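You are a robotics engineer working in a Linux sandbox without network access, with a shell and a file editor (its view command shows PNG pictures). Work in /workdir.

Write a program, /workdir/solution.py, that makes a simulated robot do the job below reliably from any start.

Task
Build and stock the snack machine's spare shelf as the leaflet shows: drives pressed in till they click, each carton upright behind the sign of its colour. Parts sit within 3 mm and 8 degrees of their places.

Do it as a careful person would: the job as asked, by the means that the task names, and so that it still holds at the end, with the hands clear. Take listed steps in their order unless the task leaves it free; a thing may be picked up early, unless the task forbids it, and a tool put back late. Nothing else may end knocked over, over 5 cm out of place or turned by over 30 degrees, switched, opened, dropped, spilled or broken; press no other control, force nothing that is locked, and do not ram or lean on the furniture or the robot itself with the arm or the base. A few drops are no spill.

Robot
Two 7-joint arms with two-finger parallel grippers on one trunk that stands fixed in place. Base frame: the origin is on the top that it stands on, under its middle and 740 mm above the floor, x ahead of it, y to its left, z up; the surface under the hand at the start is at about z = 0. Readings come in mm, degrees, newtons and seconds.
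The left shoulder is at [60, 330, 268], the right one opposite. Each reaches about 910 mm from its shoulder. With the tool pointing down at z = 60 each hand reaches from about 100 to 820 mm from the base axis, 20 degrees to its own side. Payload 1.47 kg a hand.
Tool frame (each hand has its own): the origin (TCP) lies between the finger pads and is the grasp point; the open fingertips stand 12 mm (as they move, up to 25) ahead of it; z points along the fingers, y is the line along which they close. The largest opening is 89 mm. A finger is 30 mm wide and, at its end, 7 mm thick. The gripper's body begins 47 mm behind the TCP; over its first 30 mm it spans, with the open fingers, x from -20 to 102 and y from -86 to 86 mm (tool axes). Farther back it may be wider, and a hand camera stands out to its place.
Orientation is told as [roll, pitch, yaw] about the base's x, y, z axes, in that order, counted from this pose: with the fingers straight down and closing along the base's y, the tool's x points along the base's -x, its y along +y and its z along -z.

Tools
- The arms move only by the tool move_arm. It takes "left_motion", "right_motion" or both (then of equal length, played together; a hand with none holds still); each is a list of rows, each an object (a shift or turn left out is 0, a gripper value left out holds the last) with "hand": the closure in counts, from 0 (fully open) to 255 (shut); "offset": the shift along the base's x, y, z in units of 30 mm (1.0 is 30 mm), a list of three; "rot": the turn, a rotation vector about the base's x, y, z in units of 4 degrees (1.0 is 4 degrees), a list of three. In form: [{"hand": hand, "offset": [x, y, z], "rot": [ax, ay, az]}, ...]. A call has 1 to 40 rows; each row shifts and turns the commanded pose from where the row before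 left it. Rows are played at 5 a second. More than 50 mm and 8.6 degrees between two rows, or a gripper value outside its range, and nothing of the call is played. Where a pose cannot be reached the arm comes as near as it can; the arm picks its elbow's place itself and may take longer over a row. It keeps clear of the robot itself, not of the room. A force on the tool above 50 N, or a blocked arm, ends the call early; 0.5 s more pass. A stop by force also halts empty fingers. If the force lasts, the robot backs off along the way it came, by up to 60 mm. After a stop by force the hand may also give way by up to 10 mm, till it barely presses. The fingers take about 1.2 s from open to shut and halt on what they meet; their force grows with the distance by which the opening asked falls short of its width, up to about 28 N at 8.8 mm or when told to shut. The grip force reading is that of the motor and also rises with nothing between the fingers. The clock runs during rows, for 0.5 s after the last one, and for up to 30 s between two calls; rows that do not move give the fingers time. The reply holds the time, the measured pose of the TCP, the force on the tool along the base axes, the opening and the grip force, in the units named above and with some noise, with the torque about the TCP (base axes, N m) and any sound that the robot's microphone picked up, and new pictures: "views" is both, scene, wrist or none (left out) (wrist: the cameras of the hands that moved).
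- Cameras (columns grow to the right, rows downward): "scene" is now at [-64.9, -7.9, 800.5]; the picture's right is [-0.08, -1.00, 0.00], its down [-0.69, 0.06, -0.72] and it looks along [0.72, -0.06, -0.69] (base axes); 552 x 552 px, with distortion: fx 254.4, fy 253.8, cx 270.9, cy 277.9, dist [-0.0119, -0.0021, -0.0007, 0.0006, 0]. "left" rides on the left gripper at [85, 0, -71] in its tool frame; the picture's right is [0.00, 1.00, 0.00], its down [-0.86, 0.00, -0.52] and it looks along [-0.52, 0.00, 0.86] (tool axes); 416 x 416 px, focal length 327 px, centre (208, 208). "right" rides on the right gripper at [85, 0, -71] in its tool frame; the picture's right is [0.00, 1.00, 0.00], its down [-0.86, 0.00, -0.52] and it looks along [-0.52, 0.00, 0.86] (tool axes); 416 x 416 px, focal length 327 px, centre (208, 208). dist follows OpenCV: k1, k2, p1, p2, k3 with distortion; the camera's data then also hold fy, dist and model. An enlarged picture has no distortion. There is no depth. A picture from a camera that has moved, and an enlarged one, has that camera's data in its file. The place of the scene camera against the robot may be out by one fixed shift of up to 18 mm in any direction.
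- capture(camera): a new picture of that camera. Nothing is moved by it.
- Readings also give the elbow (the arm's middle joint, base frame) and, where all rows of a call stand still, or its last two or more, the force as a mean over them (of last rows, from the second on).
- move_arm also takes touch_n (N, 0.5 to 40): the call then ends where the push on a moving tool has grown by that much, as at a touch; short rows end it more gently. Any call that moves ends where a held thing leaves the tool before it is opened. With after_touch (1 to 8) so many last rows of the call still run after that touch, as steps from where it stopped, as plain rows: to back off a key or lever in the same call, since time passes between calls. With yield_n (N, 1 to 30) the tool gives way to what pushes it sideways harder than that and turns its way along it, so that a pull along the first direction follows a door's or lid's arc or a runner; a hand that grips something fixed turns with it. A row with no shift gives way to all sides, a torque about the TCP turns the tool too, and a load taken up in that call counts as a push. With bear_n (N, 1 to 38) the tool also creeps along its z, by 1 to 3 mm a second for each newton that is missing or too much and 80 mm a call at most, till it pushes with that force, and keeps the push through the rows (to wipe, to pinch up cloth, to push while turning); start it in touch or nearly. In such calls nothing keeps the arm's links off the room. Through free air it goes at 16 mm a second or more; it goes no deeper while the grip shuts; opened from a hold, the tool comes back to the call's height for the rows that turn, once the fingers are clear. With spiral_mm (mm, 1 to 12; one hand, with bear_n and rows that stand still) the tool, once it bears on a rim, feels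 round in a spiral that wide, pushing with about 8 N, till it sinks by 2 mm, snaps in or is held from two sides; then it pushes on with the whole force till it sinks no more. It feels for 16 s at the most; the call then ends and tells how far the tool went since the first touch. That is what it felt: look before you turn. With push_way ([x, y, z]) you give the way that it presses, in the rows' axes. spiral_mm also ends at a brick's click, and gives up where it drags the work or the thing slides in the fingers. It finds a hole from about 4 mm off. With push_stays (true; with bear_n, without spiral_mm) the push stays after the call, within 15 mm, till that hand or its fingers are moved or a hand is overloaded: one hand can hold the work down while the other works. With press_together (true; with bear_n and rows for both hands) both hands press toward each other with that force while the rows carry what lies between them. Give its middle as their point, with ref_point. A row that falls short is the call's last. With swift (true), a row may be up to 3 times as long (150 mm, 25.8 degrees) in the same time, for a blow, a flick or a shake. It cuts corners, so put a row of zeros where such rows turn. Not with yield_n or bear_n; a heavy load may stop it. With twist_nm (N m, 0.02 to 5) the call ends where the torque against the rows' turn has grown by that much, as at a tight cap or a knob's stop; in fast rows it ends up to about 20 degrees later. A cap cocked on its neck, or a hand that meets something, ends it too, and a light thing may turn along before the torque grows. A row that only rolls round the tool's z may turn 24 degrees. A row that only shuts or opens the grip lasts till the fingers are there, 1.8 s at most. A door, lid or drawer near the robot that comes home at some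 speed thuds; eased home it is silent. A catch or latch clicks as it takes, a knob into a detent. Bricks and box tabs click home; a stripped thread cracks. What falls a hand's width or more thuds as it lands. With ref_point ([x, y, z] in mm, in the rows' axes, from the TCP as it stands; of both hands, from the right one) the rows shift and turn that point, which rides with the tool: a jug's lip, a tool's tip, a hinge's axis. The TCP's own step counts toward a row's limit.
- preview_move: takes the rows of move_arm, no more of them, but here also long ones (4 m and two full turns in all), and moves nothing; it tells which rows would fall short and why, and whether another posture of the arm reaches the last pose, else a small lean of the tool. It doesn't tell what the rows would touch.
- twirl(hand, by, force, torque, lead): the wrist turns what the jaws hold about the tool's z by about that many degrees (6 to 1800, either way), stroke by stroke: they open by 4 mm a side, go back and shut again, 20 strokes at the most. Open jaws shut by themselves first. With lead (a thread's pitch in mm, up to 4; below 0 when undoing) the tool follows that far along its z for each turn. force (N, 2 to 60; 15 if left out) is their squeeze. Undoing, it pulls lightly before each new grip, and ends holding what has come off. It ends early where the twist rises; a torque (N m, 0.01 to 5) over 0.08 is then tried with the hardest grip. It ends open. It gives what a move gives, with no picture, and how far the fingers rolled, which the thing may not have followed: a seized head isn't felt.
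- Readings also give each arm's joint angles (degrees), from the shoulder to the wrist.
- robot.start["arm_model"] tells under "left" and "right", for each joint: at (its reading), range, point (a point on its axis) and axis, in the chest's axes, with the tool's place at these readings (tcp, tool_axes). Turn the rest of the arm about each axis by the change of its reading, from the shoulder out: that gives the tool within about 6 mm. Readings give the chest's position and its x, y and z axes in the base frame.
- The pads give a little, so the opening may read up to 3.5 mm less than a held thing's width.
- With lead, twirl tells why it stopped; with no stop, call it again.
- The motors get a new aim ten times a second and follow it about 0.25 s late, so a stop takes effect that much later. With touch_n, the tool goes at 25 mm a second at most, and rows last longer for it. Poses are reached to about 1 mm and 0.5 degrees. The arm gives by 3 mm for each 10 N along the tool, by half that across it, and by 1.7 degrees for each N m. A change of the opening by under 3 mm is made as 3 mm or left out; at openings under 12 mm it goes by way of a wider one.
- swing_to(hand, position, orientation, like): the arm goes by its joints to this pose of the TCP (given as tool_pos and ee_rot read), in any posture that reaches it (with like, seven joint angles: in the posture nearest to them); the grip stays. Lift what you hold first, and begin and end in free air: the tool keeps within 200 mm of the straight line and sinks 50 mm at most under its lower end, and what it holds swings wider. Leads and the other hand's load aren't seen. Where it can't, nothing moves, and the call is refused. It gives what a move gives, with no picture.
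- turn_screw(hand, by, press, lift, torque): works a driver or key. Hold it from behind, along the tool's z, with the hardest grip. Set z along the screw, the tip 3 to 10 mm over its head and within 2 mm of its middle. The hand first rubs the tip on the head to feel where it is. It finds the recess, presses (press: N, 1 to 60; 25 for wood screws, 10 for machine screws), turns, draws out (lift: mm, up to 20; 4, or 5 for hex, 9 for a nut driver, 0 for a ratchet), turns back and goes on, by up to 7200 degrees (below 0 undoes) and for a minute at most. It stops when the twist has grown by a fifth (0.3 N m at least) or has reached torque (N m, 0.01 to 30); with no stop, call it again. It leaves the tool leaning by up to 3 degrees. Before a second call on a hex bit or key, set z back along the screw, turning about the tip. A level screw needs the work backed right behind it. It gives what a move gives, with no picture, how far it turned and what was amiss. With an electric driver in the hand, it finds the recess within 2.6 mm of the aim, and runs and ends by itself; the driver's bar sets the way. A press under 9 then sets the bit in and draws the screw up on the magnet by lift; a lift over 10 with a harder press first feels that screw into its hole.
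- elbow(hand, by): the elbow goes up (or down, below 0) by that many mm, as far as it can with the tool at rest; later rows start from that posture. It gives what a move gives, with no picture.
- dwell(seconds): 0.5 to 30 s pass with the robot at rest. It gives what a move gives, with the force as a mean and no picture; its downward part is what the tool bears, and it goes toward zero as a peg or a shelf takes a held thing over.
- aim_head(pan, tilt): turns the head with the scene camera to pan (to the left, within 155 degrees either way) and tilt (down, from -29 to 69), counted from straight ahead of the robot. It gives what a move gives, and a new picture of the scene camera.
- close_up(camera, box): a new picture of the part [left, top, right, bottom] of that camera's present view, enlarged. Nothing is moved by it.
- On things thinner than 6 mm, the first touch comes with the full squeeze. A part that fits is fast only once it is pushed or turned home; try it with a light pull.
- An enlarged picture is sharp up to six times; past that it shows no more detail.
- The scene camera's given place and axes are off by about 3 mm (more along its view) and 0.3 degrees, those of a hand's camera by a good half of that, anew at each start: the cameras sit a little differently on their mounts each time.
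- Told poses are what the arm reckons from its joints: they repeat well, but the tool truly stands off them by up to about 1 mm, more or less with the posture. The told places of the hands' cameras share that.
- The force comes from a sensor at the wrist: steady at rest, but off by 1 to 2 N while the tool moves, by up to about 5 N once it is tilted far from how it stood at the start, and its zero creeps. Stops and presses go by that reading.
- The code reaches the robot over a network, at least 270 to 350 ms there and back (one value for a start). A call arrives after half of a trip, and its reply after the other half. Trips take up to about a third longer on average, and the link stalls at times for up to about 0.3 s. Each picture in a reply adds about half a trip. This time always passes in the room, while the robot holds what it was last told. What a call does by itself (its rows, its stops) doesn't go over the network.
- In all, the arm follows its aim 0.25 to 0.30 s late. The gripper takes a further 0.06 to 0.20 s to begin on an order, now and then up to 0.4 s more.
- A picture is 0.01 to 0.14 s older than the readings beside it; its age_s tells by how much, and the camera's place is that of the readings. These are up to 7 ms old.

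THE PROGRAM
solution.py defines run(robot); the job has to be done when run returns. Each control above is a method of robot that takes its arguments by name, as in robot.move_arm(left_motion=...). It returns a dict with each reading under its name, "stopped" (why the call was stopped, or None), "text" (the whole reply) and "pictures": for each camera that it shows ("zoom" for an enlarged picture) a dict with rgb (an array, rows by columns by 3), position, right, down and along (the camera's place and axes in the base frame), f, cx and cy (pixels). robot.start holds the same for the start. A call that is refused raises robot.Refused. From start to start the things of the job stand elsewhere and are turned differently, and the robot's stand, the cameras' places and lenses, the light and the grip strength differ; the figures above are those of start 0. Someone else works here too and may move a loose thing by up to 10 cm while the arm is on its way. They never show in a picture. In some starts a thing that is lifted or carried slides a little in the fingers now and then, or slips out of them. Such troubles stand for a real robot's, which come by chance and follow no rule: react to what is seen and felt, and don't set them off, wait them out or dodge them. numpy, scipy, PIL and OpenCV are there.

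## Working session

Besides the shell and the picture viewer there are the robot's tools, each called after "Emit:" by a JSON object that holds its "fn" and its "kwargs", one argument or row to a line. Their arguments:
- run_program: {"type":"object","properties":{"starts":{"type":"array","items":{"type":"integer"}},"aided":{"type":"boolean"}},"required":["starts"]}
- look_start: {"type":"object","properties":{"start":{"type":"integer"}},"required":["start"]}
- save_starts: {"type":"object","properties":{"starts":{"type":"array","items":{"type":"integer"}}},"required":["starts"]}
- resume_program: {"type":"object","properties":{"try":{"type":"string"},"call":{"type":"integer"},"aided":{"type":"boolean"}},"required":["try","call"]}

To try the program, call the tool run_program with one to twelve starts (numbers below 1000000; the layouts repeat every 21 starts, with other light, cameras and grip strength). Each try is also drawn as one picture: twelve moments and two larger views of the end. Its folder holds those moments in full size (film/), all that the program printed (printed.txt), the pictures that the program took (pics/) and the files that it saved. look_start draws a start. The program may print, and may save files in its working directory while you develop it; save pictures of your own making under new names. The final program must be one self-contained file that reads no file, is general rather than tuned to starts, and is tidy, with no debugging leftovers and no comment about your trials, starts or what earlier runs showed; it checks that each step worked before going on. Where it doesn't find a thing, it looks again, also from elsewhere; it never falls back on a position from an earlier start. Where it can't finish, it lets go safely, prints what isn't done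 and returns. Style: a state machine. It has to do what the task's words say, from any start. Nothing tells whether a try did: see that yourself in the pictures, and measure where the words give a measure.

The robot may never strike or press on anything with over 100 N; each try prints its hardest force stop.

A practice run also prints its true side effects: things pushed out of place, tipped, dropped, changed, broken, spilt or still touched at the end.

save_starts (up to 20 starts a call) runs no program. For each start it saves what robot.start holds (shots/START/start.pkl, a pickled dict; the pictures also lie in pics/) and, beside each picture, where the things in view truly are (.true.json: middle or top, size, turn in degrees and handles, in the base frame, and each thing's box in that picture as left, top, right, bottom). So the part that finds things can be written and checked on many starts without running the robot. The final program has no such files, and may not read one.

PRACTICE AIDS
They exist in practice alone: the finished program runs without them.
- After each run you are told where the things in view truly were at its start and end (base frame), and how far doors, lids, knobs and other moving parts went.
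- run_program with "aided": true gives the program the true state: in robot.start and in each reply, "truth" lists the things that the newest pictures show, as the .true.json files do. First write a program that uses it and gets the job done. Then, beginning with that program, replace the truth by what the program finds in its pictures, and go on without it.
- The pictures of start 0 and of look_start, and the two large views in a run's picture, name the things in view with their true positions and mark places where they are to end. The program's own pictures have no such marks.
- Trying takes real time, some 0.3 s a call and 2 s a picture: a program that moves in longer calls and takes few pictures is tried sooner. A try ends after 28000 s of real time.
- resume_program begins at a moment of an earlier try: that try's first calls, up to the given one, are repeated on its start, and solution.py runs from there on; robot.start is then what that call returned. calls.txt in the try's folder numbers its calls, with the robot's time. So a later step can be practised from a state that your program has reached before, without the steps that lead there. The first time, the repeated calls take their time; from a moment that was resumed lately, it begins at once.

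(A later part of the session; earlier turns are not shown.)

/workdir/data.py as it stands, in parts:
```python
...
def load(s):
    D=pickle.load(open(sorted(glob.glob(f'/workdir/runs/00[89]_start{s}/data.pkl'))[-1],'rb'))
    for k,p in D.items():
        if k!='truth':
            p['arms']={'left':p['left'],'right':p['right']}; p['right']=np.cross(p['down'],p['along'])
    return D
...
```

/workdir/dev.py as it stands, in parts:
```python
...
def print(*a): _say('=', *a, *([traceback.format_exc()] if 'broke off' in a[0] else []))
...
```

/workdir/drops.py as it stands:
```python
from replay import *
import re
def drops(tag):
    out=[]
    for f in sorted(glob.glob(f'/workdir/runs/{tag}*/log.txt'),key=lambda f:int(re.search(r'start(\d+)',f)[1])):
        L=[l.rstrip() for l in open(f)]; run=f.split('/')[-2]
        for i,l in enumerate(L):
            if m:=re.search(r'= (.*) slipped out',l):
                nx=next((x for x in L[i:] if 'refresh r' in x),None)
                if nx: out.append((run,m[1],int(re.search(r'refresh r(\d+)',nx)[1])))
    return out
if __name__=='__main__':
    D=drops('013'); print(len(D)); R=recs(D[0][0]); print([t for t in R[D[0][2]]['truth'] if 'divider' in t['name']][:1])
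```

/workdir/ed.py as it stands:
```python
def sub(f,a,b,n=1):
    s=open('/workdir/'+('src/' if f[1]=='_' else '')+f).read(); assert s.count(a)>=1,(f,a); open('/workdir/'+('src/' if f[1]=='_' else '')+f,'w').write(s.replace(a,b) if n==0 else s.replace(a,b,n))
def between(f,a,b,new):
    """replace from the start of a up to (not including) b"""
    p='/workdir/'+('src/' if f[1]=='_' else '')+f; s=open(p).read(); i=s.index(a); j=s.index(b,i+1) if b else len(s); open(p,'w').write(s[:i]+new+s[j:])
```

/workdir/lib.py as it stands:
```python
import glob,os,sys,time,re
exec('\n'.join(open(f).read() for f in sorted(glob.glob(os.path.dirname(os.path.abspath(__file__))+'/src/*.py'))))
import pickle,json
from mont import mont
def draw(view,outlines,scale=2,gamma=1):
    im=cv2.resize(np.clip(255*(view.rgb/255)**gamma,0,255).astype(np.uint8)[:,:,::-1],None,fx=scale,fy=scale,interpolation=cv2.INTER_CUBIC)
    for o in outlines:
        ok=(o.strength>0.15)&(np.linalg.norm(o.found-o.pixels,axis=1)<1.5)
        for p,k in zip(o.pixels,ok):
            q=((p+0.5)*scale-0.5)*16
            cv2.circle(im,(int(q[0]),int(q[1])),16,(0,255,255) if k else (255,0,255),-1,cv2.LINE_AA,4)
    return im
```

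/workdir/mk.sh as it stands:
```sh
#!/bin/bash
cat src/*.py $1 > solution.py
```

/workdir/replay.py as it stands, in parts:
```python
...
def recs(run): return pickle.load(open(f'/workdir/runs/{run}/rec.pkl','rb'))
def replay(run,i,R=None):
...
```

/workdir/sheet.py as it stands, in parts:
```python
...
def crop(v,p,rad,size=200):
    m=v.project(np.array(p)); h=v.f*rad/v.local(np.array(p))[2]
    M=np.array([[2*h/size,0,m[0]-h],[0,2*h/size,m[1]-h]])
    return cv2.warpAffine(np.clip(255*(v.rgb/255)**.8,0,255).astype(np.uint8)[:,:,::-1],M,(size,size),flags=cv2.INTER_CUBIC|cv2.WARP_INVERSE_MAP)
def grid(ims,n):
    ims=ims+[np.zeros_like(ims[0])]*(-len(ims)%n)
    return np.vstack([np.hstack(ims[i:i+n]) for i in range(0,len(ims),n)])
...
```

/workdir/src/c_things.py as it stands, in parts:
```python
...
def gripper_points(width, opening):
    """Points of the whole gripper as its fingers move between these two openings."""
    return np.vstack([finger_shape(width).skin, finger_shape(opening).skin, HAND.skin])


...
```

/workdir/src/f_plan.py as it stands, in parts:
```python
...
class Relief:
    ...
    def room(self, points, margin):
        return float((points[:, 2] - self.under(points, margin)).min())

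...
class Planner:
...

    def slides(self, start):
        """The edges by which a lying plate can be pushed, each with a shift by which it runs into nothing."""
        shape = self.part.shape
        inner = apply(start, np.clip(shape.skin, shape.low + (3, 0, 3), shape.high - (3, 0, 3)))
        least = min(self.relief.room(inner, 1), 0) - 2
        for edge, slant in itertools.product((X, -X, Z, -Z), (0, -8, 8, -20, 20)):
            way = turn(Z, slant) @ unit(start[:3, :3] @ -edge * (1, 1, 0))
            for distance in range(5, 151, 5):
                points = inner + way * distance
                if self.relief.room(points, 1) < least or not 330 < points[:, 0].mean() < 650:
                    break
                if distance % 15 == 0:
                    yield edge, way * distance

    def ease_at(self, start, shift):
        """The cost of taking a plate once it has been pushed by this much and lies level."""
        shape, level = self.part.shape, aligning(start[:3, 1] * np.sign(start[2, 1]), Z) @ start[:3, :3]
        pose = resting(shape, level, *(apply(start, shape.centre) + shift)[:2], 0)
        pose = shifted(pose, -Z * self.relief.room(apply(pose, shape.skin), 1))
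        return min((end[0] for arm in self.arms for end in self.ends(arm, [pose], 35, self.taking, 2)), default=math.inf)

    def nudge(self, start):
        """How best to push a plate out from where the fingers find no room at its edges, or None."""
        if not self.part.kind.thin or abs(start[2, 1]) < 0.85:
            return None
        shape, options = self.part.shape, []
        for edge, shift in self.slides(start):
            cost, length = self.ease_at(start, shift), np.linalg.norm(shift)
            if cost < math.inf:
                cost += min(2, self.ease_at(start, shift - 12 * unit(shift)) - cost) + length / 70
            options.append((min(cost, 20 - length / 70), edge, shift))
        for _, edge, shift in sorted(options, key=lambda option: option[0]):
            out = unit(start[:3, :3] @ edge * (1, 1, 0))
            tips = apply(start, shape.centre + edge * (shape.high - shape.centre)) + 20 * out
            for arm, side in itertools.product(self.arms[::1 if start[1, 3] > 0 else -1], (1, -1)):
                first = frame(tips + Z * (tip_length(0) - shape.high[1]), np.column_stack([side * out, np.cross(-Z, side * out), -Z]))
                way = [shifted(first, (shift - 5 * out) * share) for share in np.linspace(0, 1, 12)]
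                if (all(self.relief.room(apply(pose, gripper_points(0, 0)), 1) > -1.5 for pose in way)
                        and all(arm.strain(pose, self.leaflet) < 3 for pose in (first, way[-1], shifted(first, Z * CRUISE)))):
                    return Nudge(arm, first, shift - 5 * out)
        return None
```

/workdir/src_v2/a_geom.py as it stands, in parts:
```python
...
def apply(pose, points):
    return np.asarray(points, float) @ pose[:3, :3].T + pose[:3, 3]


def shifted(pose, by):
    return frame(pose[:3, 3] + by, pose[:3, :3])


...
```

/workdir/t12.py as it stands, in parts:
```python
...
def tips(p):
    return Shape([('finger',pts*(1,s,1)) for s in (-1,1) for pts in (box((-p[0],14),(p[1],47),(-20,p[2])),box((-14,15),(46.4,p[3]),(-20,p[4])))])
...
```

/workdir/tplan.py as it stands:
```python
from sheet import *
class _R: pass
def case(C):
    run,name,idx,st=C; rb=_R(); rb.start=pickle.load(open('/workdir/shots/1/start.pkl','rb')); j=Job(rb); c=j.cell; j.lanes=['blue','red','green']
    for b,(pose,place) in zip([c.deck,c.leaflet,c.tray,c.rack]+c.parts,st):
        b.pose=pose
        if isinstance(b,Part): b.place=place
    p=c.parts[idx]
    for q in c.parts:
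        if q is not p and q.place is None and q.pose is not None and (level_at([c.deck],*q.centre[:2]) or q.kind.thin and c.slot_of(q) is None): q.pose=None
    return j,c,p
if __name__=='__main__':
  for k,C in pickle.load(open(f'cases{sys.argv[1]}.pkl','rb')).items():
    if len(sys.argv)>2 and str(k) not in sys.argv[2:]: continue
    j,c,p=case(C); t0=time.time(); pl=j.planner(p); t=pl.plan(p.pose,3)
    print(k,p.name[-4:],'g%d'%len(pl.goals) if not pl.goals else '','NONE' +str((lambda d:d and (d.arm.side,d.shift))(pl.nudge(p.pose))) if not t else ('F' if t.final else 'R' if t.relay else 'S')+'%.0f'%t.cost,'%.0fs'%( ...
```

```bash
cd /workdir; grep "confirm r\|touch\|SHORT" runs/018*/log.txt | cut -c1-170 | tail -8; cat sheet.py | head -40; python - <<'E'
import pickle,numpy as np
R=pickle.load(open('/workdir/runs/018_start13/rec.pkl','rb'))
for r in R:
    t=[(np.round(t['centre'],1).tolist(),t.get('yaw')) for t in r['truth'] if 'pusher' in t['name'] and t['centre'][1]<-140]
    print(r['name'],r['call'],t[:1])
E
```

```text
[696 #21]    confirm r4 divider True 0.97 [ 419.9 -345.3   32. ] moved [ 0.1  0.2 -0.  -0.2 -0.   0.3] | err [-0.1 -0.3 -0. ] tilt 0 yaw 90.0
[696 #21]    confirm r5 divider True 0.97 [ 419.7 -405.4   32. ] moved [ 0.1 -1.5 -0.   0.7 -0.   0. ] | err [-0.3 -0.4 -0. ] tilt 0 yaw 90.0
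[696 #21]    confirm r6 blue sign True 0.97 [ 599.5 -290.5   22. ] moved [ 0.1  0.1  0.  -0.   0.  -0. ] | err [-0.5  0.5 -0. ] tilt 0 yaw 90.0
[733 #32]    confirm r8 divider True 0.95 [ 419.7 -345.2   32. ] moved [-0.2  0.1  0.   0.1  0.  -0.2] | err [-0.3 -0.2 -0. ] tilt 0 yaw 90.0
[733 #32]    confirm r9 divider True 0.93 [ 419.6 -405.3   32. ] moved [-0.1  0.1 -0.  -0.1 -0.  -0.2] | err [-0.4 -0.3 -0. ] tilt 0 yaw 90.0
[768 #42]    confirm r11 divider True 0.97 [ 419.7 -345.1   32. ] moved [ 0.   0.   0.  -0.  -0.  -0.1] | err [-0.3 -0.1 -0. ] tilt 0 yaw 90.0
[768 #42]    confirm r12 divider True 0.93 [ 419.5 -405.3   32. ] moved [-0.1 -0.1  0.   0.   0.   0.2] | err [-0.5 -0.3 -0. ] tilt 0 yaw 90.0
[787 #48]    confirm r13 divider True 0.54 [ 374.9 -233.    11.5] moved [-2.5 -0.1 -8.1  0.6  0.1 -0.1] | err [-0.  -2.6 -0.9] tilt 92 yaw -90.0
from drops import *
def culprit(c,name,r):
    kind=name.split()[-1]; col=name.split()[0] if ' ' in name else ''
    known=[p.centre for p in c.parts if p.pose is not None and p.kind.name==kind]
    ts=[t for t in r['truth'] if kind in t['name'] and col in t['name'] and all(np.linalg.norm(k-t['centre'])>8 for k in known)]
    return ts[-1] if ts else None
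def crop(v,p,rad,size=200):
    m=v.project(np.array(p)); h=v.f*rad/v.local(np.array(p))[2]
    M=np.array([[2*h/size,0,m[0]-h],[0,2*h/size,m[1]-h]])
    return cv2.warpAffine(np.clip(255*(v.rgb/255)**.8,0,255).astype(np.uint8)[:,:,::-1],M,(size,size),flags=cv2.INTER_CUBIC|cv2.WARP_INVERSE_MAP)
def grid(ims,n):
    ims=ims+[np.zeros_like(ims[0])]*(-len(ims)%n)
    return np.vstack([np.hstack(ims[i:i+n]) for i in range(0,len(ims),n)])
if __name__=='__main__':
    ims=[]; cache={}
    for k,(run,name,i) in enumerate(drops('013')):
        if not re.search(sys.argv[1],name): continue
        R=cache.setdefault(run,None) or recs(run); cache[run]=R
        c,_,vs,r=replay(run,i,R); t=culprit(c,name,r)
        if not t or not vs: print(k,run,name,i,'no truth'); continue
        print(k,run[9:],name,'r%d'%i,t['centre'],'tilt',t['tilt'],t['foot_top_z'],end=' | ')
        im=np.hstack([crop(v,t['centre'],max(t['size'])*.55+25,190) for v in (vs*2)[:2]]); cv2.putText(im,str(k),(3,16),0,.6,(0,255,255),2); ims.append(im)
    cv2.imwrite('/tmp/s.png',grid(ims,4))
def zoomed(c,p,v,t,size=250):
    im=draw(v,[Outline(v,p,c.scenery(),3).search(2.5)] if p.pose is not None else [],3,.8); m=v.project(np.array(t['centre']))*3; h=3*v.f*(p.shape.radius+15)/v.local(np.array(t['centre']))[2]
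    return cv2.resize(cv2.getRectSubPix(im,(int(2*h),int(2*h)),tuple(map(float,m))),(size,size),interpolation=cv2.INTER_AREA)
refresh 11 [([437.0, -160.0, 38.0], 86.0)]
confirm 11 [([437.0, -160.0, 38.0], 86.0)]
confirm 11 [([437.0, -160.0, 38.0], 86.0)]
refresh 21 [([437.0, -160.0, 38.0], 86.0)]
confirm 21 [([437.0, -160.0, 38.0], 86.0)]
confirm 21 [([437.0, -160.0, 38.0], 86.0)]
confirm 21 [([437.0, -160.0, 38.0], 86.0)]
refresh 32 [([437.0, -160.0, 38.0], 86.0)]
confirm 32 [([437.0, -160.0, 38.0], 86.0)]
confirm 32 [([437.0, -160.0, 38.0], 86.0)]
refresh 42 [([436.0, -161.0, 38.0], 83.0)]
confirm 42 [([436.0, -161.0, 38.0], 83.0)]
confirm 42 [([436.0, -161.0, 38.0], 83.0)]
confirm 48 [([436.0, -161.0, 38.0], 83.0)]
```

```bash
cd /workdir; python - <<'E'
from ed import *
between('f_plan.py','    def slides(self, start):','        least = min(','''    def bedding(self, pose):
        """The points of a plate but for its rim, which may well lie against something."""
        shape = self.part.shape
        return apply(pose, np.clip(shape.skin, shape.low + (3, 0, 3), shape.high - (3, 0, 3)))

    def slides(self, start):
        """The edges by which a lying plate can be pushed, each with a shift by which it runs into nothing."""
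        inner = self.bedding(start)
''')
sub('f_plan.py','pose = shifted(pose, -Z * self.relief.room(apply(pose, shape.skin), 1))','pose = shifted(pose, -Z * self.relief.room(self.bedding(pose), 1))')
sub('f_plan.py','''                if (all(self.relief.room(apply(pose, gripper_points(0, 0)), 1) > -1.5 for pose in way)
''','''                points = np.vstack([apply(pose, gripper_points(0, 0)) for pose in way])
                if (self.relief.room(points, 1) > -1.5 and self.relief.room(points[points[:, 2] > tips[2] + 20], 5) > 2
''')
E
./mk.sh dev.py; time python tplan.py 013 21 29 41 53 61 | fold -w 220
```

```text
21 sign  NONENone | 29 ider  NONE('right', array([20. ,  0.3,  0. ])) | 41 ider  NONE('right', array([-61.6, -19.9,   0. ])) | 53 ider  NONE('right', array([-79.8,  -5.1,   0. ])) | 61 sign  NONE('right', array([18.4,  7
.9,  0. ])) | 
real	0m8.172s
user	0m8.175s
sys	0m0.156s
```

```bash
cd /workdir; ./mk.sh dev.py; python -c "import solution"
```

```text
(no output)
```

Emit:
{"fn": "run_program", "kwargs": {
  "starts": [22,35,39],
  "aided": true
}}

```text
start 22: the program ran to its end; ended at 1152 s after 547 calls; force stops 0; side effects: none; picture: runs/019_start22/film.png
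truly, at the start (base frame, mm): snack shelf deck middle [502.0, 7.0, 10.0], turned 9.0 degrees; lane divider middle [420.0, -365.0, 32.0], turned 90.0 degrees; lane divider middle [420.0, -305.0, 32.0], turned 90.0 degrees; lane divider middle [420.0, -245.0, 32.0], turned 90.0 degrees; lane divider middle [420.0, -185.0, 32.0], turned 90.0 degrees; front guard middle [540.0, -275.0, 25.0], turned 90.0 degrees; blue lane sign middle [600.0, -190.0, 22.0], turned 90.0 degrees; red lane sign middle [600.0, -360.0, 22.0], turned 90.0 degrees; green lane sign middle [600.0, -275.0, 22.0], turned 90.0 degrees; orange snack pusher middle [460.0, 248.0, 39.0], turned -115.0 degrees; blue snack carton middle [395.0, 420.0, 56.0], turned 90.0 degrees; orange snack pusher middle [504.0, 335.0, 39.0], turned 90.0 degrees; red snack carton middle [395.0, 250.0, 56.0], turned 90.0 degrees; orange snack pusher middle [506.0, 421.0, 39.0], turned -53.0 degrees; green snack carton middle [395.0, 335.0, 56.0], turned 90.0 degrees; lane drive middle [590.0, 250.0, 28.0], turned 90.0 degrees
truly, at the end (base frame, mm): snack shelf deck middle [502.0, 7.0, 10.0], turned 9.0 degrees; lane divider middle [458.0, 14.0, 31.0], turned -171.0 degrees; lane divider middle [375.0, -2.0, 36.0], turned 9.0 degrees; lane divider middle [627.0, 39.0, 31.0], turned -171.0 degrees; lane divider middle [542.0, 27.0, 31.0], turned 9.0 degrees; front guard middle [512.0, -55.0, 24.0], turned -171.0 degrees; blue lane sign middle [431.0, -93.0, 21.0], turned 9.0 degrees; red lane sign middle [516.0, -81.0, 21.0], turned -171.0 degrees; green lane sign middle [600.0, -67.0, 21.0], turned -172.0 degrees; orange snack pusher middle [503.0, 4.0, 38.0], turned 9.0 degrees; blue snack carton middle [423.0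, -45.0, 55.0], turned 9.0 degrees; orange snack pusher middle [418.0, -8.0, 38.0], turned 8.0 degrees; red snack carton middle [507.0, -32.0, 55.0], turned -171.0 degrees; orange snack pusher middle [587.0, 17.0, 38.0], turned 9.0 degrees; green snack carton middle [591.0, -19.0, 55.0], turned 9.0 degrees; lane drive middle [493.0, 70.0, 27.0], turned -172.0 degrees
[1140 #545] = the shelf is built and stocked {'GRASP': 22, 'LOST': 3, 'SEARCH': 4, 'NUDGE': 1}

start 35: the program ran to its end; ended at 2601 s after 978 calls; force stops 0; side effects: none; picture: runs/019_start35/film.png
truly, at the start (base frame, mm): snack shelf deck middle [589.0, -77.0, 10.0], turned 99.0 degrees; lane divider middle [420.0, -465.0, 32.0], turned 90.0 degrees; lane divider middle [420.0, -405.0, 32.0], turned 90.0 degrees; lane divider middle [420.0, -345.0, 32.0], turned 90.0 degrees; lane divider middle [420.0, -285.0, 32.0], turned 90.0 degrees; front guard middle [540.0, -375.0, 25.0], turned 90.0 degrees; blue lane sign middle [600.0, -290.0, 22.0], turned 90.0 degrees; red lane sign middle [600.0, -460.0, 22.0], turned 90.0 degrees; green lane sign middle [600.0, -375.0, 22.0], turned 90.0 degrees; orange snack pusher middle [512.0, 175.0, 39.0], turned -45.0 degrees; blue snack carton middle [395.0, 320.0, 56.0], turned 90.0 degrees; orange snack pusher middle [529.0, 245.0, 39.0], turned 5.0 degrees; red snack carton middle [395.0, 150.0, 56.0], turned 90.0 degrees; orange snack pusher middle [509.0, 389.0, 35.0], turned 0.0 degrees; green snack carton middle [395.0, 235.0, 56.0], turned 90.0 degrees; lane drive middle [594.0, 169.0, 23.0], turned 179.0 degrees
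truly, at the end (base frame, mm): snack shelf deck middle [589.0, -77.0, 10.0], turned 99.0 degrees; lane divider middle [583.0, -121.0, 31.0], turned 99.0 degrees; lane divider middle [557.0, 47.0, 31.0], turned -81.0 degrees; lane divider middle [583.0, -124.0, 42.0], turned -81.0 degrees; lane divider middle [569.0, -37.0, 31.0], turned 99.0 degrees; front guard middle [652.0, -68.0, 24.0], turned 99.0 degrees; blue lane sign middle [688.0, -148.0, 21.0], turned -81.0 degrees; red lane sign middle [676.0, -64.0, 21.0], turned 99.0 degrees; green lane sign middle [600.0, -375.0, 22.0], turned 90.0 degrees; orange snack pusher middle [579.0, 7.0, 38.0], turned 98.0 degrees; blue snack carton middle [395.0, 320.0, 56.0], turned 90.0 degrees; orange snack pusher middle [591.0, -77.0, 38.0], turned 99.0 degrees; red snack carton middle [395.0, 150.0, 56.0], turned 90.0 degrees; orange snack pusher middle [604.0, -161.0, 38.0], turned 99.0 degrees; green snack carton middle [395.0, 235.0, 56.0], turned 90.0 degrees; lane drive middle [539.0, -171.0, 27.0], turned 99.0 degrees
[2601 #978] = DEV TIME LIMIT {'GRASP': 23, 'LOST': 5, 'SEARCH': 15}

start 39: the program ran to its end; ended at 1012 s after 464 calls; force stops 0; side effects: none; picture: runs/019_start39/film.png
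truly, at the start (base frame, mm): snack shelf deck middle [506.0, -93.0, 10.0], turned -7.0 degrees; lane divider middle [420.0, -465.0, 32.0], turned 90.0 degrees; lane divider middle [420.0, -405.0, 32.0], turned 90.0 degrees; lane divider middle [420.0, -345.0, 32.0], turned 90.0 degrees; lane divider middle [420.0, -285.0, 32.0], turned 90.0 degrees; front guard middle [540.0, -375.0, 25.0], turned 90.0 degrees; blue lane sign middle [600.0, -290.0, 22.0], turned 90.0 degrees; red lane sign middle [600.0, -460.0, 22.0], turned 90.0 degrees; green lane sign middle [600.0, -375.0, 22.0], turned 90.0 degrees; orange snack pusher middle [657.0, 185.0, 35.0], turned 46.0 degrees; blue snack carton middle [393.0, 293.0, 56.0], turned 88.0 degrees; orange snack pusher middle [477.0, 231.0, 39.0], turned 151.0 degrees; red snack carton middle [388.0, 123.0, 56.0], turned 88.0 degrees; orange snack pusher middle [495.0, 324.0, 39.0], turned 93.0 degrees; green snack carton middle [390.0, 208.0, 56.0], turned 88.0 degrees; lane drive middle [583.0, 117.0, 28.0], turned 88.0 degrees
truly, at the end (base frame, mm): snack shelf deck middle [506.0, -93.0, 10.0], turned -7.0 degrees; lane divider middle [466.0, -75.0, 31.0], turned 173.0 degrees; lane divider middle [381.0, -65.0, 31.0], turned 173.0 degrees; lane divider middle [550.0, -84.0, 31.0], turned 173.0 degrees; lane divider middle [635.0, -94.0, 31.0], turned 173.0 degrees; front guard middle [499.0, -155.0, 24.0], turned -7.0 degrees; blue lane sign middle [412.0, -170.0, 21.0], turned 174.0 degrees; red lane sign middle [463.0, -198.0, 6.0], turned -45.0 degrees; green lane sign middle [581.0, -190.0, 21.0], turned -6.0 degrees; orange snack pusher middle [591.0, -106.0, 38.0], turned -7.0 degrees; blue snack carton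 middle [416.0, -123.0, 55.0], turned -6.0 degrees; orange snack pusher middle [422.0, -86.0, 38.0], turned -7.0 degrees; red snack carton middle [501.0, -132.0, 55.0], turned 173.0 degrees; orange snack pusher middle [506.0, -95.0, 38.0], turned -6.0 degrees; green snack carton middle [585.0, -142.0, 55.0], turned -6.0 degrees; lane drive middle [429.0, -19.0, 27.0], turned 173.0 degrees
[1007 #463] = not done: red sign is not in its place {'GRASP': 17, 'LOST': 1, 'SEARCH': 3}
```

```bash
cd /workdir; python ev.py 019 900
```

```text
start22 ..| drive/stage ....| divider inj S NUDGE423 S | divider/relay ok ...| guard noconf678 | guard inj S ....| dcarton inj S | dcarton/stage ...
start35 ..| drive/stage | drive ok presshome .| pusher inj S | pusher/stage | pusher/stage .| pusher noconf506 ..| divider inj alignlost647 S | divider/relay noconf878 S | divider/relay noconf1070 S*2 | divider nograsp1355 S .| divider/relay noconf1623 S | divider inj alignlost1849 S | divider noconf1897 | divider nograsp1917 S | divider nograsp1964 S | divider nograsp2008 S ..| luesign inj alignlost2194 S | luesign noconf2244 S*2 | redsign inj S | redsign/relay CRASH
start39 ...........| redsign inj S .| eensign ok noplan S noplan S noplan ..| ncarton ok sits?976 sits?988 sits?998
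```

```bash
cd /workdir; cat lg.sh; grep -n "divider" runs/019_start22/log.txt | grep -v "confirm r" | cut -c1-230 | head -40
```

```text
#!/bin/bash
# run, from time, to time, [grep -v], [width]
awk -v a=$2 -v b=$3 '{t=substr($1,2)+0; if(t>=a&&t<=b)print}' runs/$1/log.txt | grep -vE "${4:-zzzz}" | sed -E 's/ +/ /g; s/\[ /[/g; s/ cpu [0-9]$//' | cut -c1-${5:-190}
15:[69 #28]    refresh r0 found divider [ 420.5 -184.9   32. ] ; divider [ 420.4 -244.    32. ] ; divider [ 420.3 -304.8   32. ] ; divider [ 420.1 -364.6   32. ] ; guard [ 540.3 -275.1   25. ] ; red sign [ 600.1 -360.1   22. ] ; g
142:[364 #180] CHOOSE > APPROACH divider [ 420.3 -304.8   32. ] right to place [626.4  39.2   6.6] cost 0.3 w3 open 31/15 tilt 0/0 tcp [ 0.   0.  44.1] cpu 1
146:[391 #192]   INJECTED drop divider row 7 of 15 [ 540.5 -103.6  144.3]
148:[391 #192] = divider slipped out of the fingers
153:[406 #199]    refresh r57 found divider [ 545.4 -114.1   22. ] [0.05, 0.91, 0.41] | missing 
155:[406 #199] CHOOSE > NUDGE divider [ 545.4 -114.1   22. ] right by [-13.7 -14.6   0. ] cpu 2
161:[439 #210]    refresh r60 found divider [ 541.9 -116.2   17.3] [-0.07, -0.99, 0.14] | missing 
163:[439 #210] CHOOSE > APPROACH divider [ 541.9 -116.2   17.3] right to relay [510.    0.  125.4] cost 5.2 w48 open 64/60 tilt 9/45 tcp [-57.  -23.5  24. ] cpu 1
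179:[515 #242]    sits_right r70 divider True 0.91 off [ 0.  -0.1  0.5  0.   5.4 -0. ] | err [ 3.   0.3 -5.4] tilt 5 yaw 9.0
180:[515 #242] = divider is in its place
182:[515 #242] CHOOSE > APPROACH divider [ 420.5 -184.3   32. ] right to place [542.5  26.4   6.6] cost 0.3 w3 open 31/15 tilt 0/0 tcp [ 0.   0.  44.1] cpu 0
196:[566 #267]    sits_right r77 divider True 0.98 off [-0.2  0.2 -0.4  0.1 -0.1  0.2] | err [ 1.   0.7 -0.4] tilt 0 yaw 9.0
197:[566 #267] = divider is in its place
199:[566 #267] CHOOSE > APPROACH divider [ 420.2 -244.5   32. ] right to place [627.   38.9   6.6] cost 0.3 w3 open 31/15 tilt 0/0 tcp [ 0.   0.  44.1] cpu 0
213:[619 #292]    sits_right r84 divider True 0.93 off [-0.  -0.3 -1.   0.4 -0.8 -0.1] | err [-0.4  0.4 -0.3] tilt 0 yaw -171.0
214:[619 #292] = divider is in its place
216:[619 #292] CHOOSE > APPROACH divider [ 420.1 -364.6   32. ] right to place [458.4  12.8   6.6] cost 0.3 w3 open 31/15 tilt 0/0 tcp [ 0.   0.  44.1] cpu 0
230:[668 #317]    sits_right r91 divider True 0.98 off [ 0.6 -0.3 -0.5 -0.4 -0.2  0.2] | err [-1.1 -0.5 -0.3] tilt 0 yaw -171.0
231:[668 #317] = divider is in its place
401:[1140 #545]    sits_right r159 divider True 0.96 off [ 0.2  0.3 -0.2  0.1  0.3  0.3] | err [ 0.6 -0.2 -0.3] tilt 0 yaw 9.0
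402:[1140 #545]    sits_right r160 divider True 0.98 off [-0.3  0.  -0.3 -0.   1.6 -0.3] | err [ 0.3  1.  -0.3] tilt 0 yaw -171.0
403:[1140 #545]    sits_right r161 divider True 0.95 off [-2.   0.3  0.1  0.7  0.9 -0.3] | err [ 3.   0.6 -5.3] tilt 5 yaw 9.0
404:[1140 #545]    sits_right r162 divider True 0.98 off [ 0.5 -0.1 -0.1 -0.3  0.1  0.2] | err [-0.4  0.2 -0.3] tilt 0 yaw -171.0
```

View /workdir/runs/019_start22/film.png

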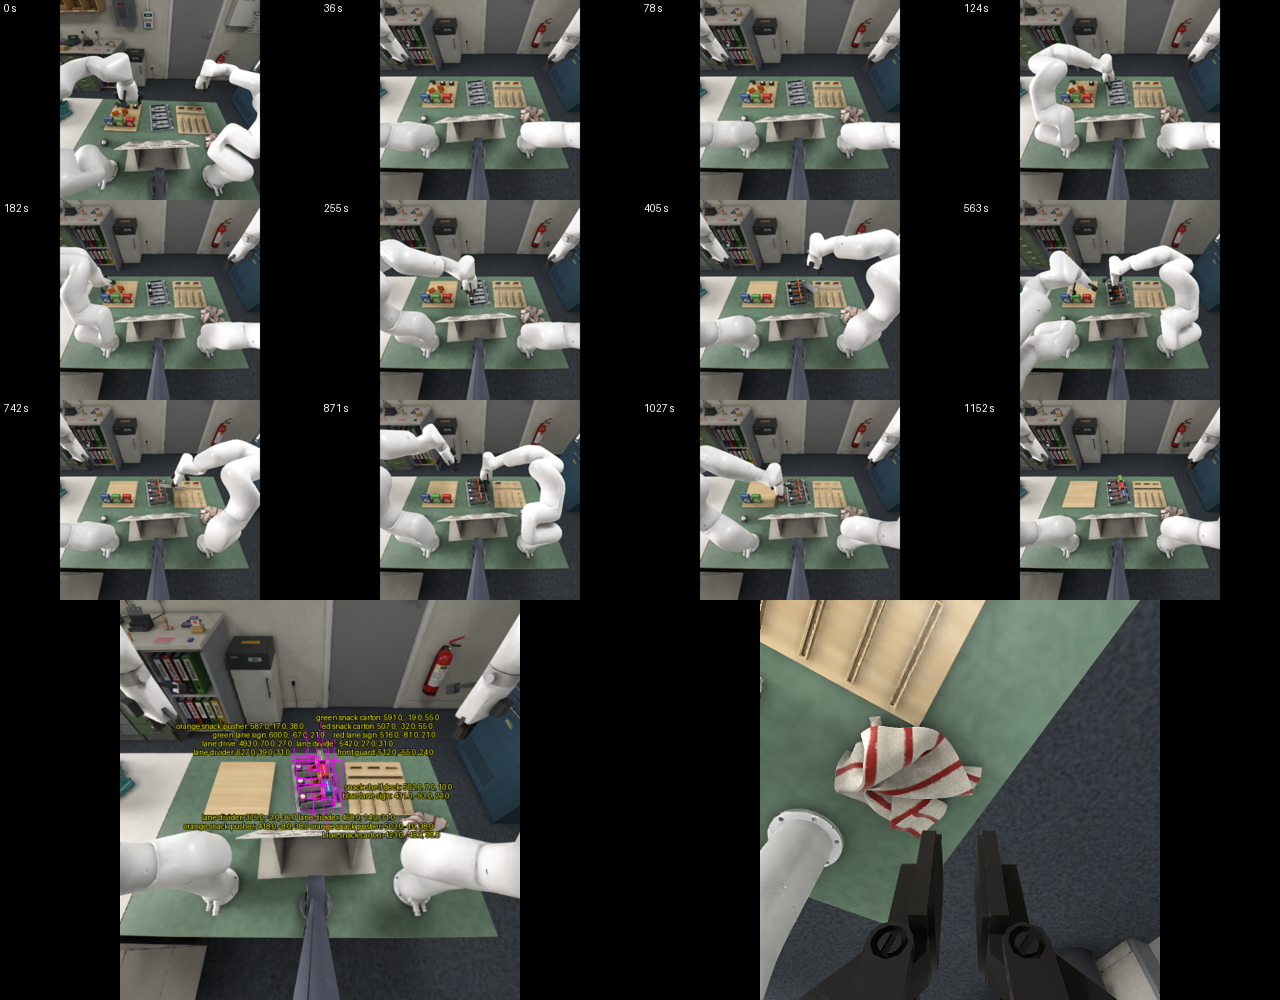

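```bash
cd /workdir; ./lg.sh 019_start22 439 515 "confirm r" 230; echo; ./lg.sh 019_start39 640 1010 "confirm r|follow_deck|sight_load|ALIGN >|CARRY_OVER >|RELEASE >|CHECK >|APPROACH >|GRASP >|touch|INSERT >|in its place" 200 | head -50
```

```text
[439 #210] refresh r60 found divider [541.9 -116.2 17.3] [-0.07, -0.99, 0.14] | missing 
[439 #210] SEARCH > CHOOSE
[439 #210] CHOOSE > APPROACH divider [541.9 -116.2 17.3] right to relay [510. 0. 125.4] cost 5.2 w48 open 64/60 tilt 9/45 tcp [-57. -23.5 24. ]
[450 #213] APPROACH > GRASP
[457 #215] touch right at [582.9 -78.3 39.5] short [-0.1 0.3 4.1] F [0.3 0.1 0.2] T [0.0, 0.01, -0.01]
[461 #217] GRASP > HAND_OVER width 48.1 F [0. 0.4 -0.9] grip 27.4
[481 #223] HAND_OVER > CARRY_OVER width 2.7 F [-0.8 -0.6 0. ] grip 24.6
[496 #227] CARRY_OVER > ALIGN width 2.7 F [-0.5 -0.8 0.2] grip 25.1
[497 #230] follow_deck r65 True 0.85 [501.9 7.2] 8.69
[497 #230] sight_load r66 0.89 n3 grip [-0. -0.2 0.5 -0.2 -0. 0. ] deck [501.9 7.1] 8.63 | err [-0.1 0.4 -0.2] tilt 0 yaw 9.0
[505 #235] follow_deck r67 True 0.81 [501.8 7.1] 8.64
[505 #235] sight_load r68 0.81 n3 grip [2.8 -0.3 1.5 0.2 0.7 0.4] deck [501.8 7. ] 8.61 | err [3.5 0.5 -0.9] tilt 0 yaw 9.0
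[505 #235] ALIGN > INSERT
[510 #237] touch left at [374.8 -2.3 56.1] short [0.4 -0.4 17.8] F [-1.3 -0.3 0.8] T [0.04, -0.14, 0.0]
[510 #237] INSERT > RELEASE off seat [0.4 -0.4 3.8] F [-1.3 -0.3 0.8]
[514 #239] RELEASE > CHECK
[515 #242] follow_deck r69 True 0.92 [502.2 7.1] 8.64
[515 #242] sits_right r70 divider True 0.91 off [0. -0.1 0.5 0. 5.4 -0. ] | err [3. 0.3 -5.4] tilt 5 yaw 9.0
[515 #242] = divider is in its place
[515 #242] CHECK > CHOOSE
[515 #242] CHOOSE > APPROACH divider [420.5 -184.3 32. ] right to place [542.5 26.4 6.6] cost 0.3 w3 open 31/15 tilt 0/0 tcp [0. 0. 44.1]

[648 #305] INJECTED drop red sign row 9 of 12 [505.5 -205.6 133.9]
[648 #305] = red sign slipped out of the fingers
[650 #306] LOST > CHOOSE
[650 #306] CHOOSE > SEARCH
[667 #315] refresh r88 found red sign [462.9 -198.3 7.1] [0.1, -0.98, -0.19] | missing 
[667 #315] SEARCH > CHOOSE
[667 #315] CHOOSE > APPROACH blue sign [599.7 -289.5 22. ] right to place [411.7 -170.3 6.7] cost 3.9 w3 open 31/13 tilt 0/0 tcp [0. 0. 37.6]
[716 #340] sits_right r97 blue sign True 0.96 off [-0.6 -0.2 -0.6 0.1 0.4 0.3] | err [0.3 0.3 -0.3] tilt 0 yaw 174.0
[716 #340] CHOOSE > APPROACH green sign [599.3 -374.4 22. ] right to place [580.8 -189.8 6.7] cost 3.9 w3 open 31/13 tilt 0/0 tcp [0. 0. 37.6]
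[768 #366] sits_right r104 green sign True 0.96 off [0.4 0.3 -0.3 -1.6 -0.5 0.4] | err [-0.5 0.1 -0.3] tilt 0 yaw -6.0
[768 #366] CHOOSE > CHOOSE
[768 #366] CHOOSE > SEARCH
[790 #373] refresh r105 found red sign [463.1 -198.2 6.6] [-0.1, 0.98, -0.17] | missing 
[790 #373] SEARCH > CHOOSE
[790 #373] CHOOSE > CHOOSE
[790 #373] CHOOSE > SEARCH
[810 #379] refresh r106 found red sign [463.1 -198.2 6.6] [0.1, -0.98, -0.17] | missing 
[810 #379] SEARCH > CHOOSE
[810 #379] CHOOSE > CHOOSE
[810 #379] CHOOSE > APPROACH red carton [387.7 122.3 55.5] left to place [501.6 -132.1 6.7] cost 0.3 w30 open 46/42 tilt 0/0 tcp [0. 0. 91.4]
[864 #401] sits_right r113 red carton True 0.96 off [1.3 0.2 -0.1 0.4 0. -0.1] | err [-0.3 0.7 -0.8] tilt 0 yaw 173.0
[864 #401] CHOOSE > APPROACH blue carton [393. 291.6 55.5] left to place [416.6 -122.9 6.7] cost 0.3 w30 open 46/42 tilt 0/0 tcp [0. 0. 91.4]
[911 #423] sits_right r120 blue carton True 0.93 off [-1.1 -1. -0.1 -0.8 0. 0.1] | err [0.7 0. -0.8] tilt 0 yaw -6.0
[911 #423] CHOOSE > APPROACH green carton [390.4 207.4 55.5] right to place [585.8 -142.8 6.7] cost 0.8 w30 open 46/42 tilt 0/0 tcp [0. 0. 91.4]
[963 #445] sits_right r127 green carton True 0.98 off [-1.3 0. -0. -0.1 0. 0.5] | err [0.8 -0.2 -0.8] tilt 0 yaw -6.0
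[963 #445] CHOOSE > REVIEW
[976 #451] sits_right r129 drive True 0.94 off [0. 0.5 0.1 -0.1 0.2 -0.3] | err [0.5 -0.1 -0.8] tilt 0 yaw 173.0
[976 #451] sits_right r130 drive True 0.98 off [0.2 -0.4 -0. 0.5 -0.1 -0.3] | none near
[976 #451] sits_right r131 drive True 0.95 off [0.1 -0.4 0. 0.4 0.1 0. ] | none near
[976 #451] sits_right r132 pusher True 0.96 off [0.7 -0.5 -0.1 -0.5 0.2 -0.3] | err [-1.4 1.4 -0.2] tilt 0 yaw -7.0
[976 #451] sits_right r133 pusher True 0.95 off [0.2 -0.3 -0.1 -0.6 -0.2 -0.2] | err [-1.4 0.9 -0.2] tilt 0 yaw -7.0
[976 #451] sits_right r134 pusher True 0.82 off [0.3 0. -0.1 -1.1 -0.1 -0.1] | err [-0.7 0.2 -0.2] tilt 0 yaw -6.0
[976 #451] sits_right r135 divider True 0.97 off [-0.3 1. -0.3 -0.5 -0.2 -1.6] | err [-0.3 1.1 -0.3] tilt 0 yaw 173.0
[976 #451] sits_right r136 divider True 0.98 off [0.3 -0.5 -0.2 0.2 0.2 -0.1] | err [-0.4 0.7 -0.3] tilt 0 yaw 173.0
[976 #451] sits_right r137 divider True 0.9 off [0.3 -0.6 -0.2 0.3 -0.3 0. ] | err [0.3 0.8 -0.3] tilt 0 yaw 173.0
[976 #451] sits_right r138 divider True 0.9 off [-0.2 -0.1 -0.6 -0.4 2.9 1.5] | err [0.4 1.5 -0.3] tilt 0 yaw 173.0
[976 #451] sits_right r139 guard False 0.35 off [0.1 0. -0. -0. -0. 0.3] | err [-0.7 -0.2 -0.3] tilt 0 yaw -7.0
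[988 #455] sits_right r140 guard True 1.0 off [-0.4 -0.4 -0. -1. -0.5 0.1] | err [-0.2 0.1 -0.3] tilt 0 yaw -7.0
[988 #455] sits_right r141 green sign False 0.25 off [0.5 0.4 -0. -0.1 0. 0.2] | err [-1.1 0. -0.3] tilt 0 yaw -6.0
[998 #459] sits_right r142 green sign True 1.0 off [0.2 -0.3 -0.2 0.2 0.5 -0.1] | err [-0.7 0.9 -0.3] tilt 0 yaw -6.0
[998 #459] sits_right r143 blue sign False 0.25 off [-0.4 -0.9 -0. 0.1 -0. 0.1] | err [1.1 0.3 -0.3] tilt 0 yaw 174.0
[1007 #463] sits_right r144 blue sign True 0.98 off [-0.6 0.4 -0.1 0.4 -0.2 0.3] | err [0.7 -0.4 -0.3] tilt 0 yaw 174.0
[1007 #463] sits_right r145 red carton True 0.79 off [0.8 0.2 -0.3 0.4 0.1 -0.1] | err [0. 0.1 -0.8] tilt 0 yaw 173.0
[1007 #463] sits_right r146 green carton True 1.0 off [-0.7 -0.3 -0.3 -0.8 0.1 0.2] | err [0.4 0.1 -0.8] tilt 0 yaw -6.0
[1007 #463] sits_right r147 blue carton True 0.96 off [-0.4 -0.7 -0.3 -0.2 -0.4 0.4] | err [0.3 0.7 -0.8] tilt 0 yaw -6.0
[1007 #463] REVIEW > FINISH
```

```bash
cd /workdir; ./lg.sh 019_start35 600 2600 "confirm r.*True|follow_deck|sight_load|ALIGN > INS|CARRY_OVER >|RELEASE >|CHECK >|APPROACH >|touch|INSERT >|in its place|CHOOSE > SEARCH|SEARCH > |LOST >|slipped" 170 | sed 's/ tcp.*//' | head -75
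```

```text
[624 #282] GRASP > CARRY_OVER width 2.9 F [-0.3 -0.3 -0.2] grip 24.8
[646 #291] INJECTED drop divider row 12 of 14 [582.4 -121.8 144.1]
[647 #294] ALIGN > LOST
[668 #303] refresh r75 found | missing divider
[688 #309] refresh r76 found | missing divider
[709 #316] refresh r77 found | missing divider
[721 #321] refresh r78 found | missing divider
[742 #326] refresh r79 found | missing divider
[764 #332] refresh r81 found | missing divider
[784 #340] refresh r82 found | missing divider
[805 #346] refresh r85 found | missing divider
[829 #354] refresh r88 found | missing divider
[849 #360] refresh r91 found divider [314.9 -545.6 47.2] [0.68, 0.73, 0.08] | missing 
[865 #364] sits_right r96 drive True 0.8 off [0.3 -0.2 -0.1 -0.5 -0.1 0.3] | none near
[865 #364] sits_right r97 drive True 0.76 off [0. -0.2 -0.1 -0.4 -0.3 -0.2] | none near
[865 #364] sits_right r98 drive True 0.75 off [-0.1 -0.1 -0.1 -0.2 -0.6 -0.1] | err [-1. 0.1 -0.9] tilt 0 yaw 99.0
[865 #364] sits_right r99 pusher True 0.91 off [-0.2 -0. -0.1 -0.2 -0. 0. ] | err [-1.1 -0.7 -0.3] tilt 0 yaw 99.0
[865 #364] sits_right r100 pusher True 0.97 off [-0.5 -0.7 -0.2 -0.2 -0. -0.4] | err [-0.7 -0.1 -0.3] tilt 0 yaw 98.0
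[865 #364] sits_right r101 pusher True 0.96 off [-0.3 -0.1 -0.1 -0.2 -0. -0.2] | err [-0.9 -0.9 -0.3] tilt 0 yaw 99.0
[865 #364] sits_right r102 divider True 0.86 off [-0.1 1.3 -0.1 -4.6 0.6 0.1] | err [1.3 -1.2 -0.4] tilt 0 yaw 99.0
[865 #364] REVIEW > CHOOSE
[865 #364] CHOOSE > APPROACH divider [314.9 -545.6 47.2] right to relay [510. 0. 125.4] cost 6.4 w48 open 64/60 tilt 44/45
[878 #368] confirm r103 divider False 0.1 [314.9 -545.6 47.2] moved [-0.8 1. 0.1 -0.3 0.3 -5.9] | none near
[900 #375] refresh r104 found | missing divider
[920 #381] refresh r105 found | missing divider
[938 #388] refresh r107 found | missing divider
[951 #393] refresh r108 found | missing divider
[961 #397] refresh r109 found | missing divider
[972 #401] refresh r112 found | missing divider
[991 #408] refresh r113 found | missing divider
[1013 #414] refresh r116 found | missing divider
[1037 #422] refresh r119 found | missing divider
[1058 #428] refresh r122 found divider [314.6 -548.4 46.2] [-0.68, 0.73, -0.06] | missing 
[1058 #428] CHOOSE > APPROACH divider [314.6 -548.4 46.2] right to relay [510. 0. 125.4] cost 6.4 w48 open 64/60 tilt 43/45
[1070 #432] confirm r126 divider False 0.08 [314.6 -548.4 46.2] moved [0.1 4.4 0.7 -0.7 -2.5 -5.3] | none near
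[1092 #439] refresh r127 found | missing divider
[1113 #445] refresh r128 found | missing divider
[1132 #452] refresh r129 found | missing divider
[1145 #457] refresh r130 found | missing divider
[1156 #461] refresh r131 found | missing divider
[1166 #465] refresh r134 found | missing divider
[1189 #473] refresh r135 found | missing divider
[1211 #479] refresh r138 found | missing divider
[1236 #487] refresh r141 found | missing divider
[1257 #493] refresh r144 found | missing divider
[1285 #500] refresh r148 found | missing divider
[1306 #506] refresh r149 found | missing divider
[1324 #513] refresh r150 found | missing divider
[1337 #518] refresh r151 found divider [583.6 -133.5 31.3] [-0.01, 0.45, 0.89] | missing 
[1337 #518] CHOOSE > APPROACH divider [583.6 -133.5 31.3] right to place [583.2 -122.1 6.6] cost 1.3 w3 open 19/15 tilt 27/0
[1355 #524] GRASP > CHOOSE width 19.2 F [0.3 -0.4 -0.9] grip 0.0
[1368 #530] refresh r153 found | missing divider
[1390 #537] refresh r154 found | missing divider
[1410 #544] refresh r155 found | missing divider
[1422 #549] refresh r156 found | missing divider
[1433 #553] refresh r157 found | missing divider
[1455 #559] confirm r161 divider False 0.35 [419.7 -405.2 32. ] moved [0.4 4.1 -0.6 -14. 0.1 0.4] | err [-0.3 -0.2 -0. ] tilt 0 yaw 90.0
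[1455 #559] refresh r160 found | missing divider
[1475 #566] refresh r163 found | missing divider
[1497 #572] refresh r166 found | missing divider
[1524 #581] refresh r169 found | missing divider
[1546 #588] refresh r172 found divider [315.3 -543.2 52.5] [0.69, 0.72, 0.01] | missing 
[1546 #588] CHOOSE > APPROACH divider [420.2 -404.7 32. ] right to place [557.7 46.1 6.6] cost 0.4 w3 open 31/15 tilt 1/0
[1568 #595] GRASP > CARRY_OVER width 2.9 F [-0.4 -0.5 -0.9] grip 24.5
[1599 #612] sits_right r182 divider True 0.96 off [-0.2 -0.3 -0.3 0.1 0.1 -0.1] | err [-0. 1.1 -0.3] tilt 0 yaw -81.0
[1599 #612] CHOOSE > APPROACH divider [315.3 -543.2 52.5] right to relay [510. 0. 132.8] cost 6.6 w48 open 64/60 tilt 44/45
[1623 #621] confirm r183 divider False 0.07 [315.3 -543.2 52.5] moved [1.1 0.6 -0.8 -7.1 1.6 -0.7] | none near
[1645 #628] refresh r184 found | missing divider
[1666 #634] refresh r185 found | missing divider
[1686 #641] refresh r186 found | missing divider
[1700 #646] refresh r187 found | missing divider
[1711 #650] refresh r188 found | missing divider
[1722 #654] refresh r190 found | missing divider
[1741 #661] refresh r191 found | missing divider
[1764 #667] refresh r194 found | missing divider
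```

```bash
cd /workdir; cat replay.py; python - <<'E'
from sheet import *
R=recs('019_start35')
for i in (75,76,91,151,153,172,len(R)-1):
    print(i,R[i]['name'],[(np.round(t['centre'],1).tolist(),t.get('tilt'),t.get('yaw')) for t in R[i]['truth'] if 'divider' in t['name'] and t['centre'][1]>-250][-4:])
ims=[]
c,_,vs,r=replay('019_start35',75,R)
ims+=[crop(v,(583,-122,30),110,330) for v in vs]
c,_,vs,r=replay('019_start35',91,R)
ims+=[crop(v,(315,-545,47),110,330) for v in vs]
cv2.imwrite('/tmp/s.png',grid(ims,3))
E
```

```text
from lib import *
np.set_printoptions(suppress=True,precision=1,linewidth=200)
_K=(1,1,1,57,57,57)
class _R: pass
def recs(run): return pickle.load(open(f'/workdir/runs/{run}/rec.pkl','rb'))
def replay(run,i,R=None):
    r=(R or recs(run))[i]
    files=sorted(glob.glob(f'/workdir/runs/{run}/pics/*.png'),key=lambda f:int(os.path.basename(f).split('_')[0]))[2:]
    rb=_R(); rb.start=pickle.load(open('/workdir/shots/1/start.pkl','rb')); c=Cell(rb)
    for b,(pose,place,*more) in zip([c.deck,c.leaflet,c.tray,c.rack]+c.parts,r['state']):
        b.pose=pose
        if isinstance(b,Part): b.place=place; b.last_seen=(more or [None])[0]
    vs=[]
    for serial,told,mount,gain,f,mid,extra in r['views']:
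        cam=Camera(); cam.mount=mount; cam.gain=gain if run>'014' else np.ones(3,np.float32)*.85
        vs.append(View(dict(rgb=cv2.imread(files[serial])[:,:,::-1],f=f,cx=mid[0]+.5,cy=mid[1]+.5),cam,told,[Body(HAND if w=='hand' else limb_shape(-w) if w<0 else finger_shape(w),p) for w,p in extra],c.trays))
    return c,(None if r['part'] is None else c.parts[r['part']]),vs,r
def show(c,bodies,vs,size=560,span=2.5):
    return [cv2.resize(draw(v,[Outline(v,b,c.scenery(),3).search(span) for b in bodies],2,.8),(size,size),interpolation=cv2.INTER_AREA) for v in vs]
75 refresh [([582.0, -121.0, 31.0], 0, -81.0), ([569.0, -37.0, 31.0], 0, 99.0), ([582.0, -121.0, 31.0], 0, -81.0), ([569.0, -37.0, 31.0], 0, 99.0)]
76 refresh [([582.0, -121.0, 31.0], 0, -81.0), ([569.0, -37.0, 31.0], 0, 99.0), ([582.0, -121.0, 31.0], 0, -81.0), ([569.0, -37.0, 31.0], 0, 99.0)]
91 refresh [([582.0, -121.0, 31.0], 0, -81.0), ([569.0, -37.0, 31.0], 0, 99.0), ([582.0, -121.0, 31.0], 0, -81.0), ([569.0, -37.0, 31.0], 0, 99.0)]
151 refresh [([582.0, -121.0, 31.0], 0, -81.0), ([569.0, -37.0, 31.0], 0, 99.0), ([582.0, -121.0, 31.0], 0, -81.0), ([569.0, -37.0, 31.0], 0, 99.0)]
153 refresh [([583.0, -124.0, 31.0], 7, -81.0), ([569.0, -37.0, 31.0], 0, 99.0), ([583.0, -124.0, 31.0], 7, -81.0), ([569.0, -37.0, 31.0], 0, 99.0)]
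172 refresh [([583.0, -124.0, 31.0], 7, -81.0), ([569.0, -37.0, 31.0], 0, 99.0), ([583.0, -124.0, 31.0], 7, -81.0), ([569.0, -37.0, 31.0], 0, 99.0)]
287 sight_load [([583.0, -121.0, 31.0], 0, 99.0), ([557.0, 47.0, 31.0], 0, -81.0), ([583.0, -124.0, 42.0], 0, -81.0), ([569.0, -37.0, 31.0], 0, 99.0)]
```

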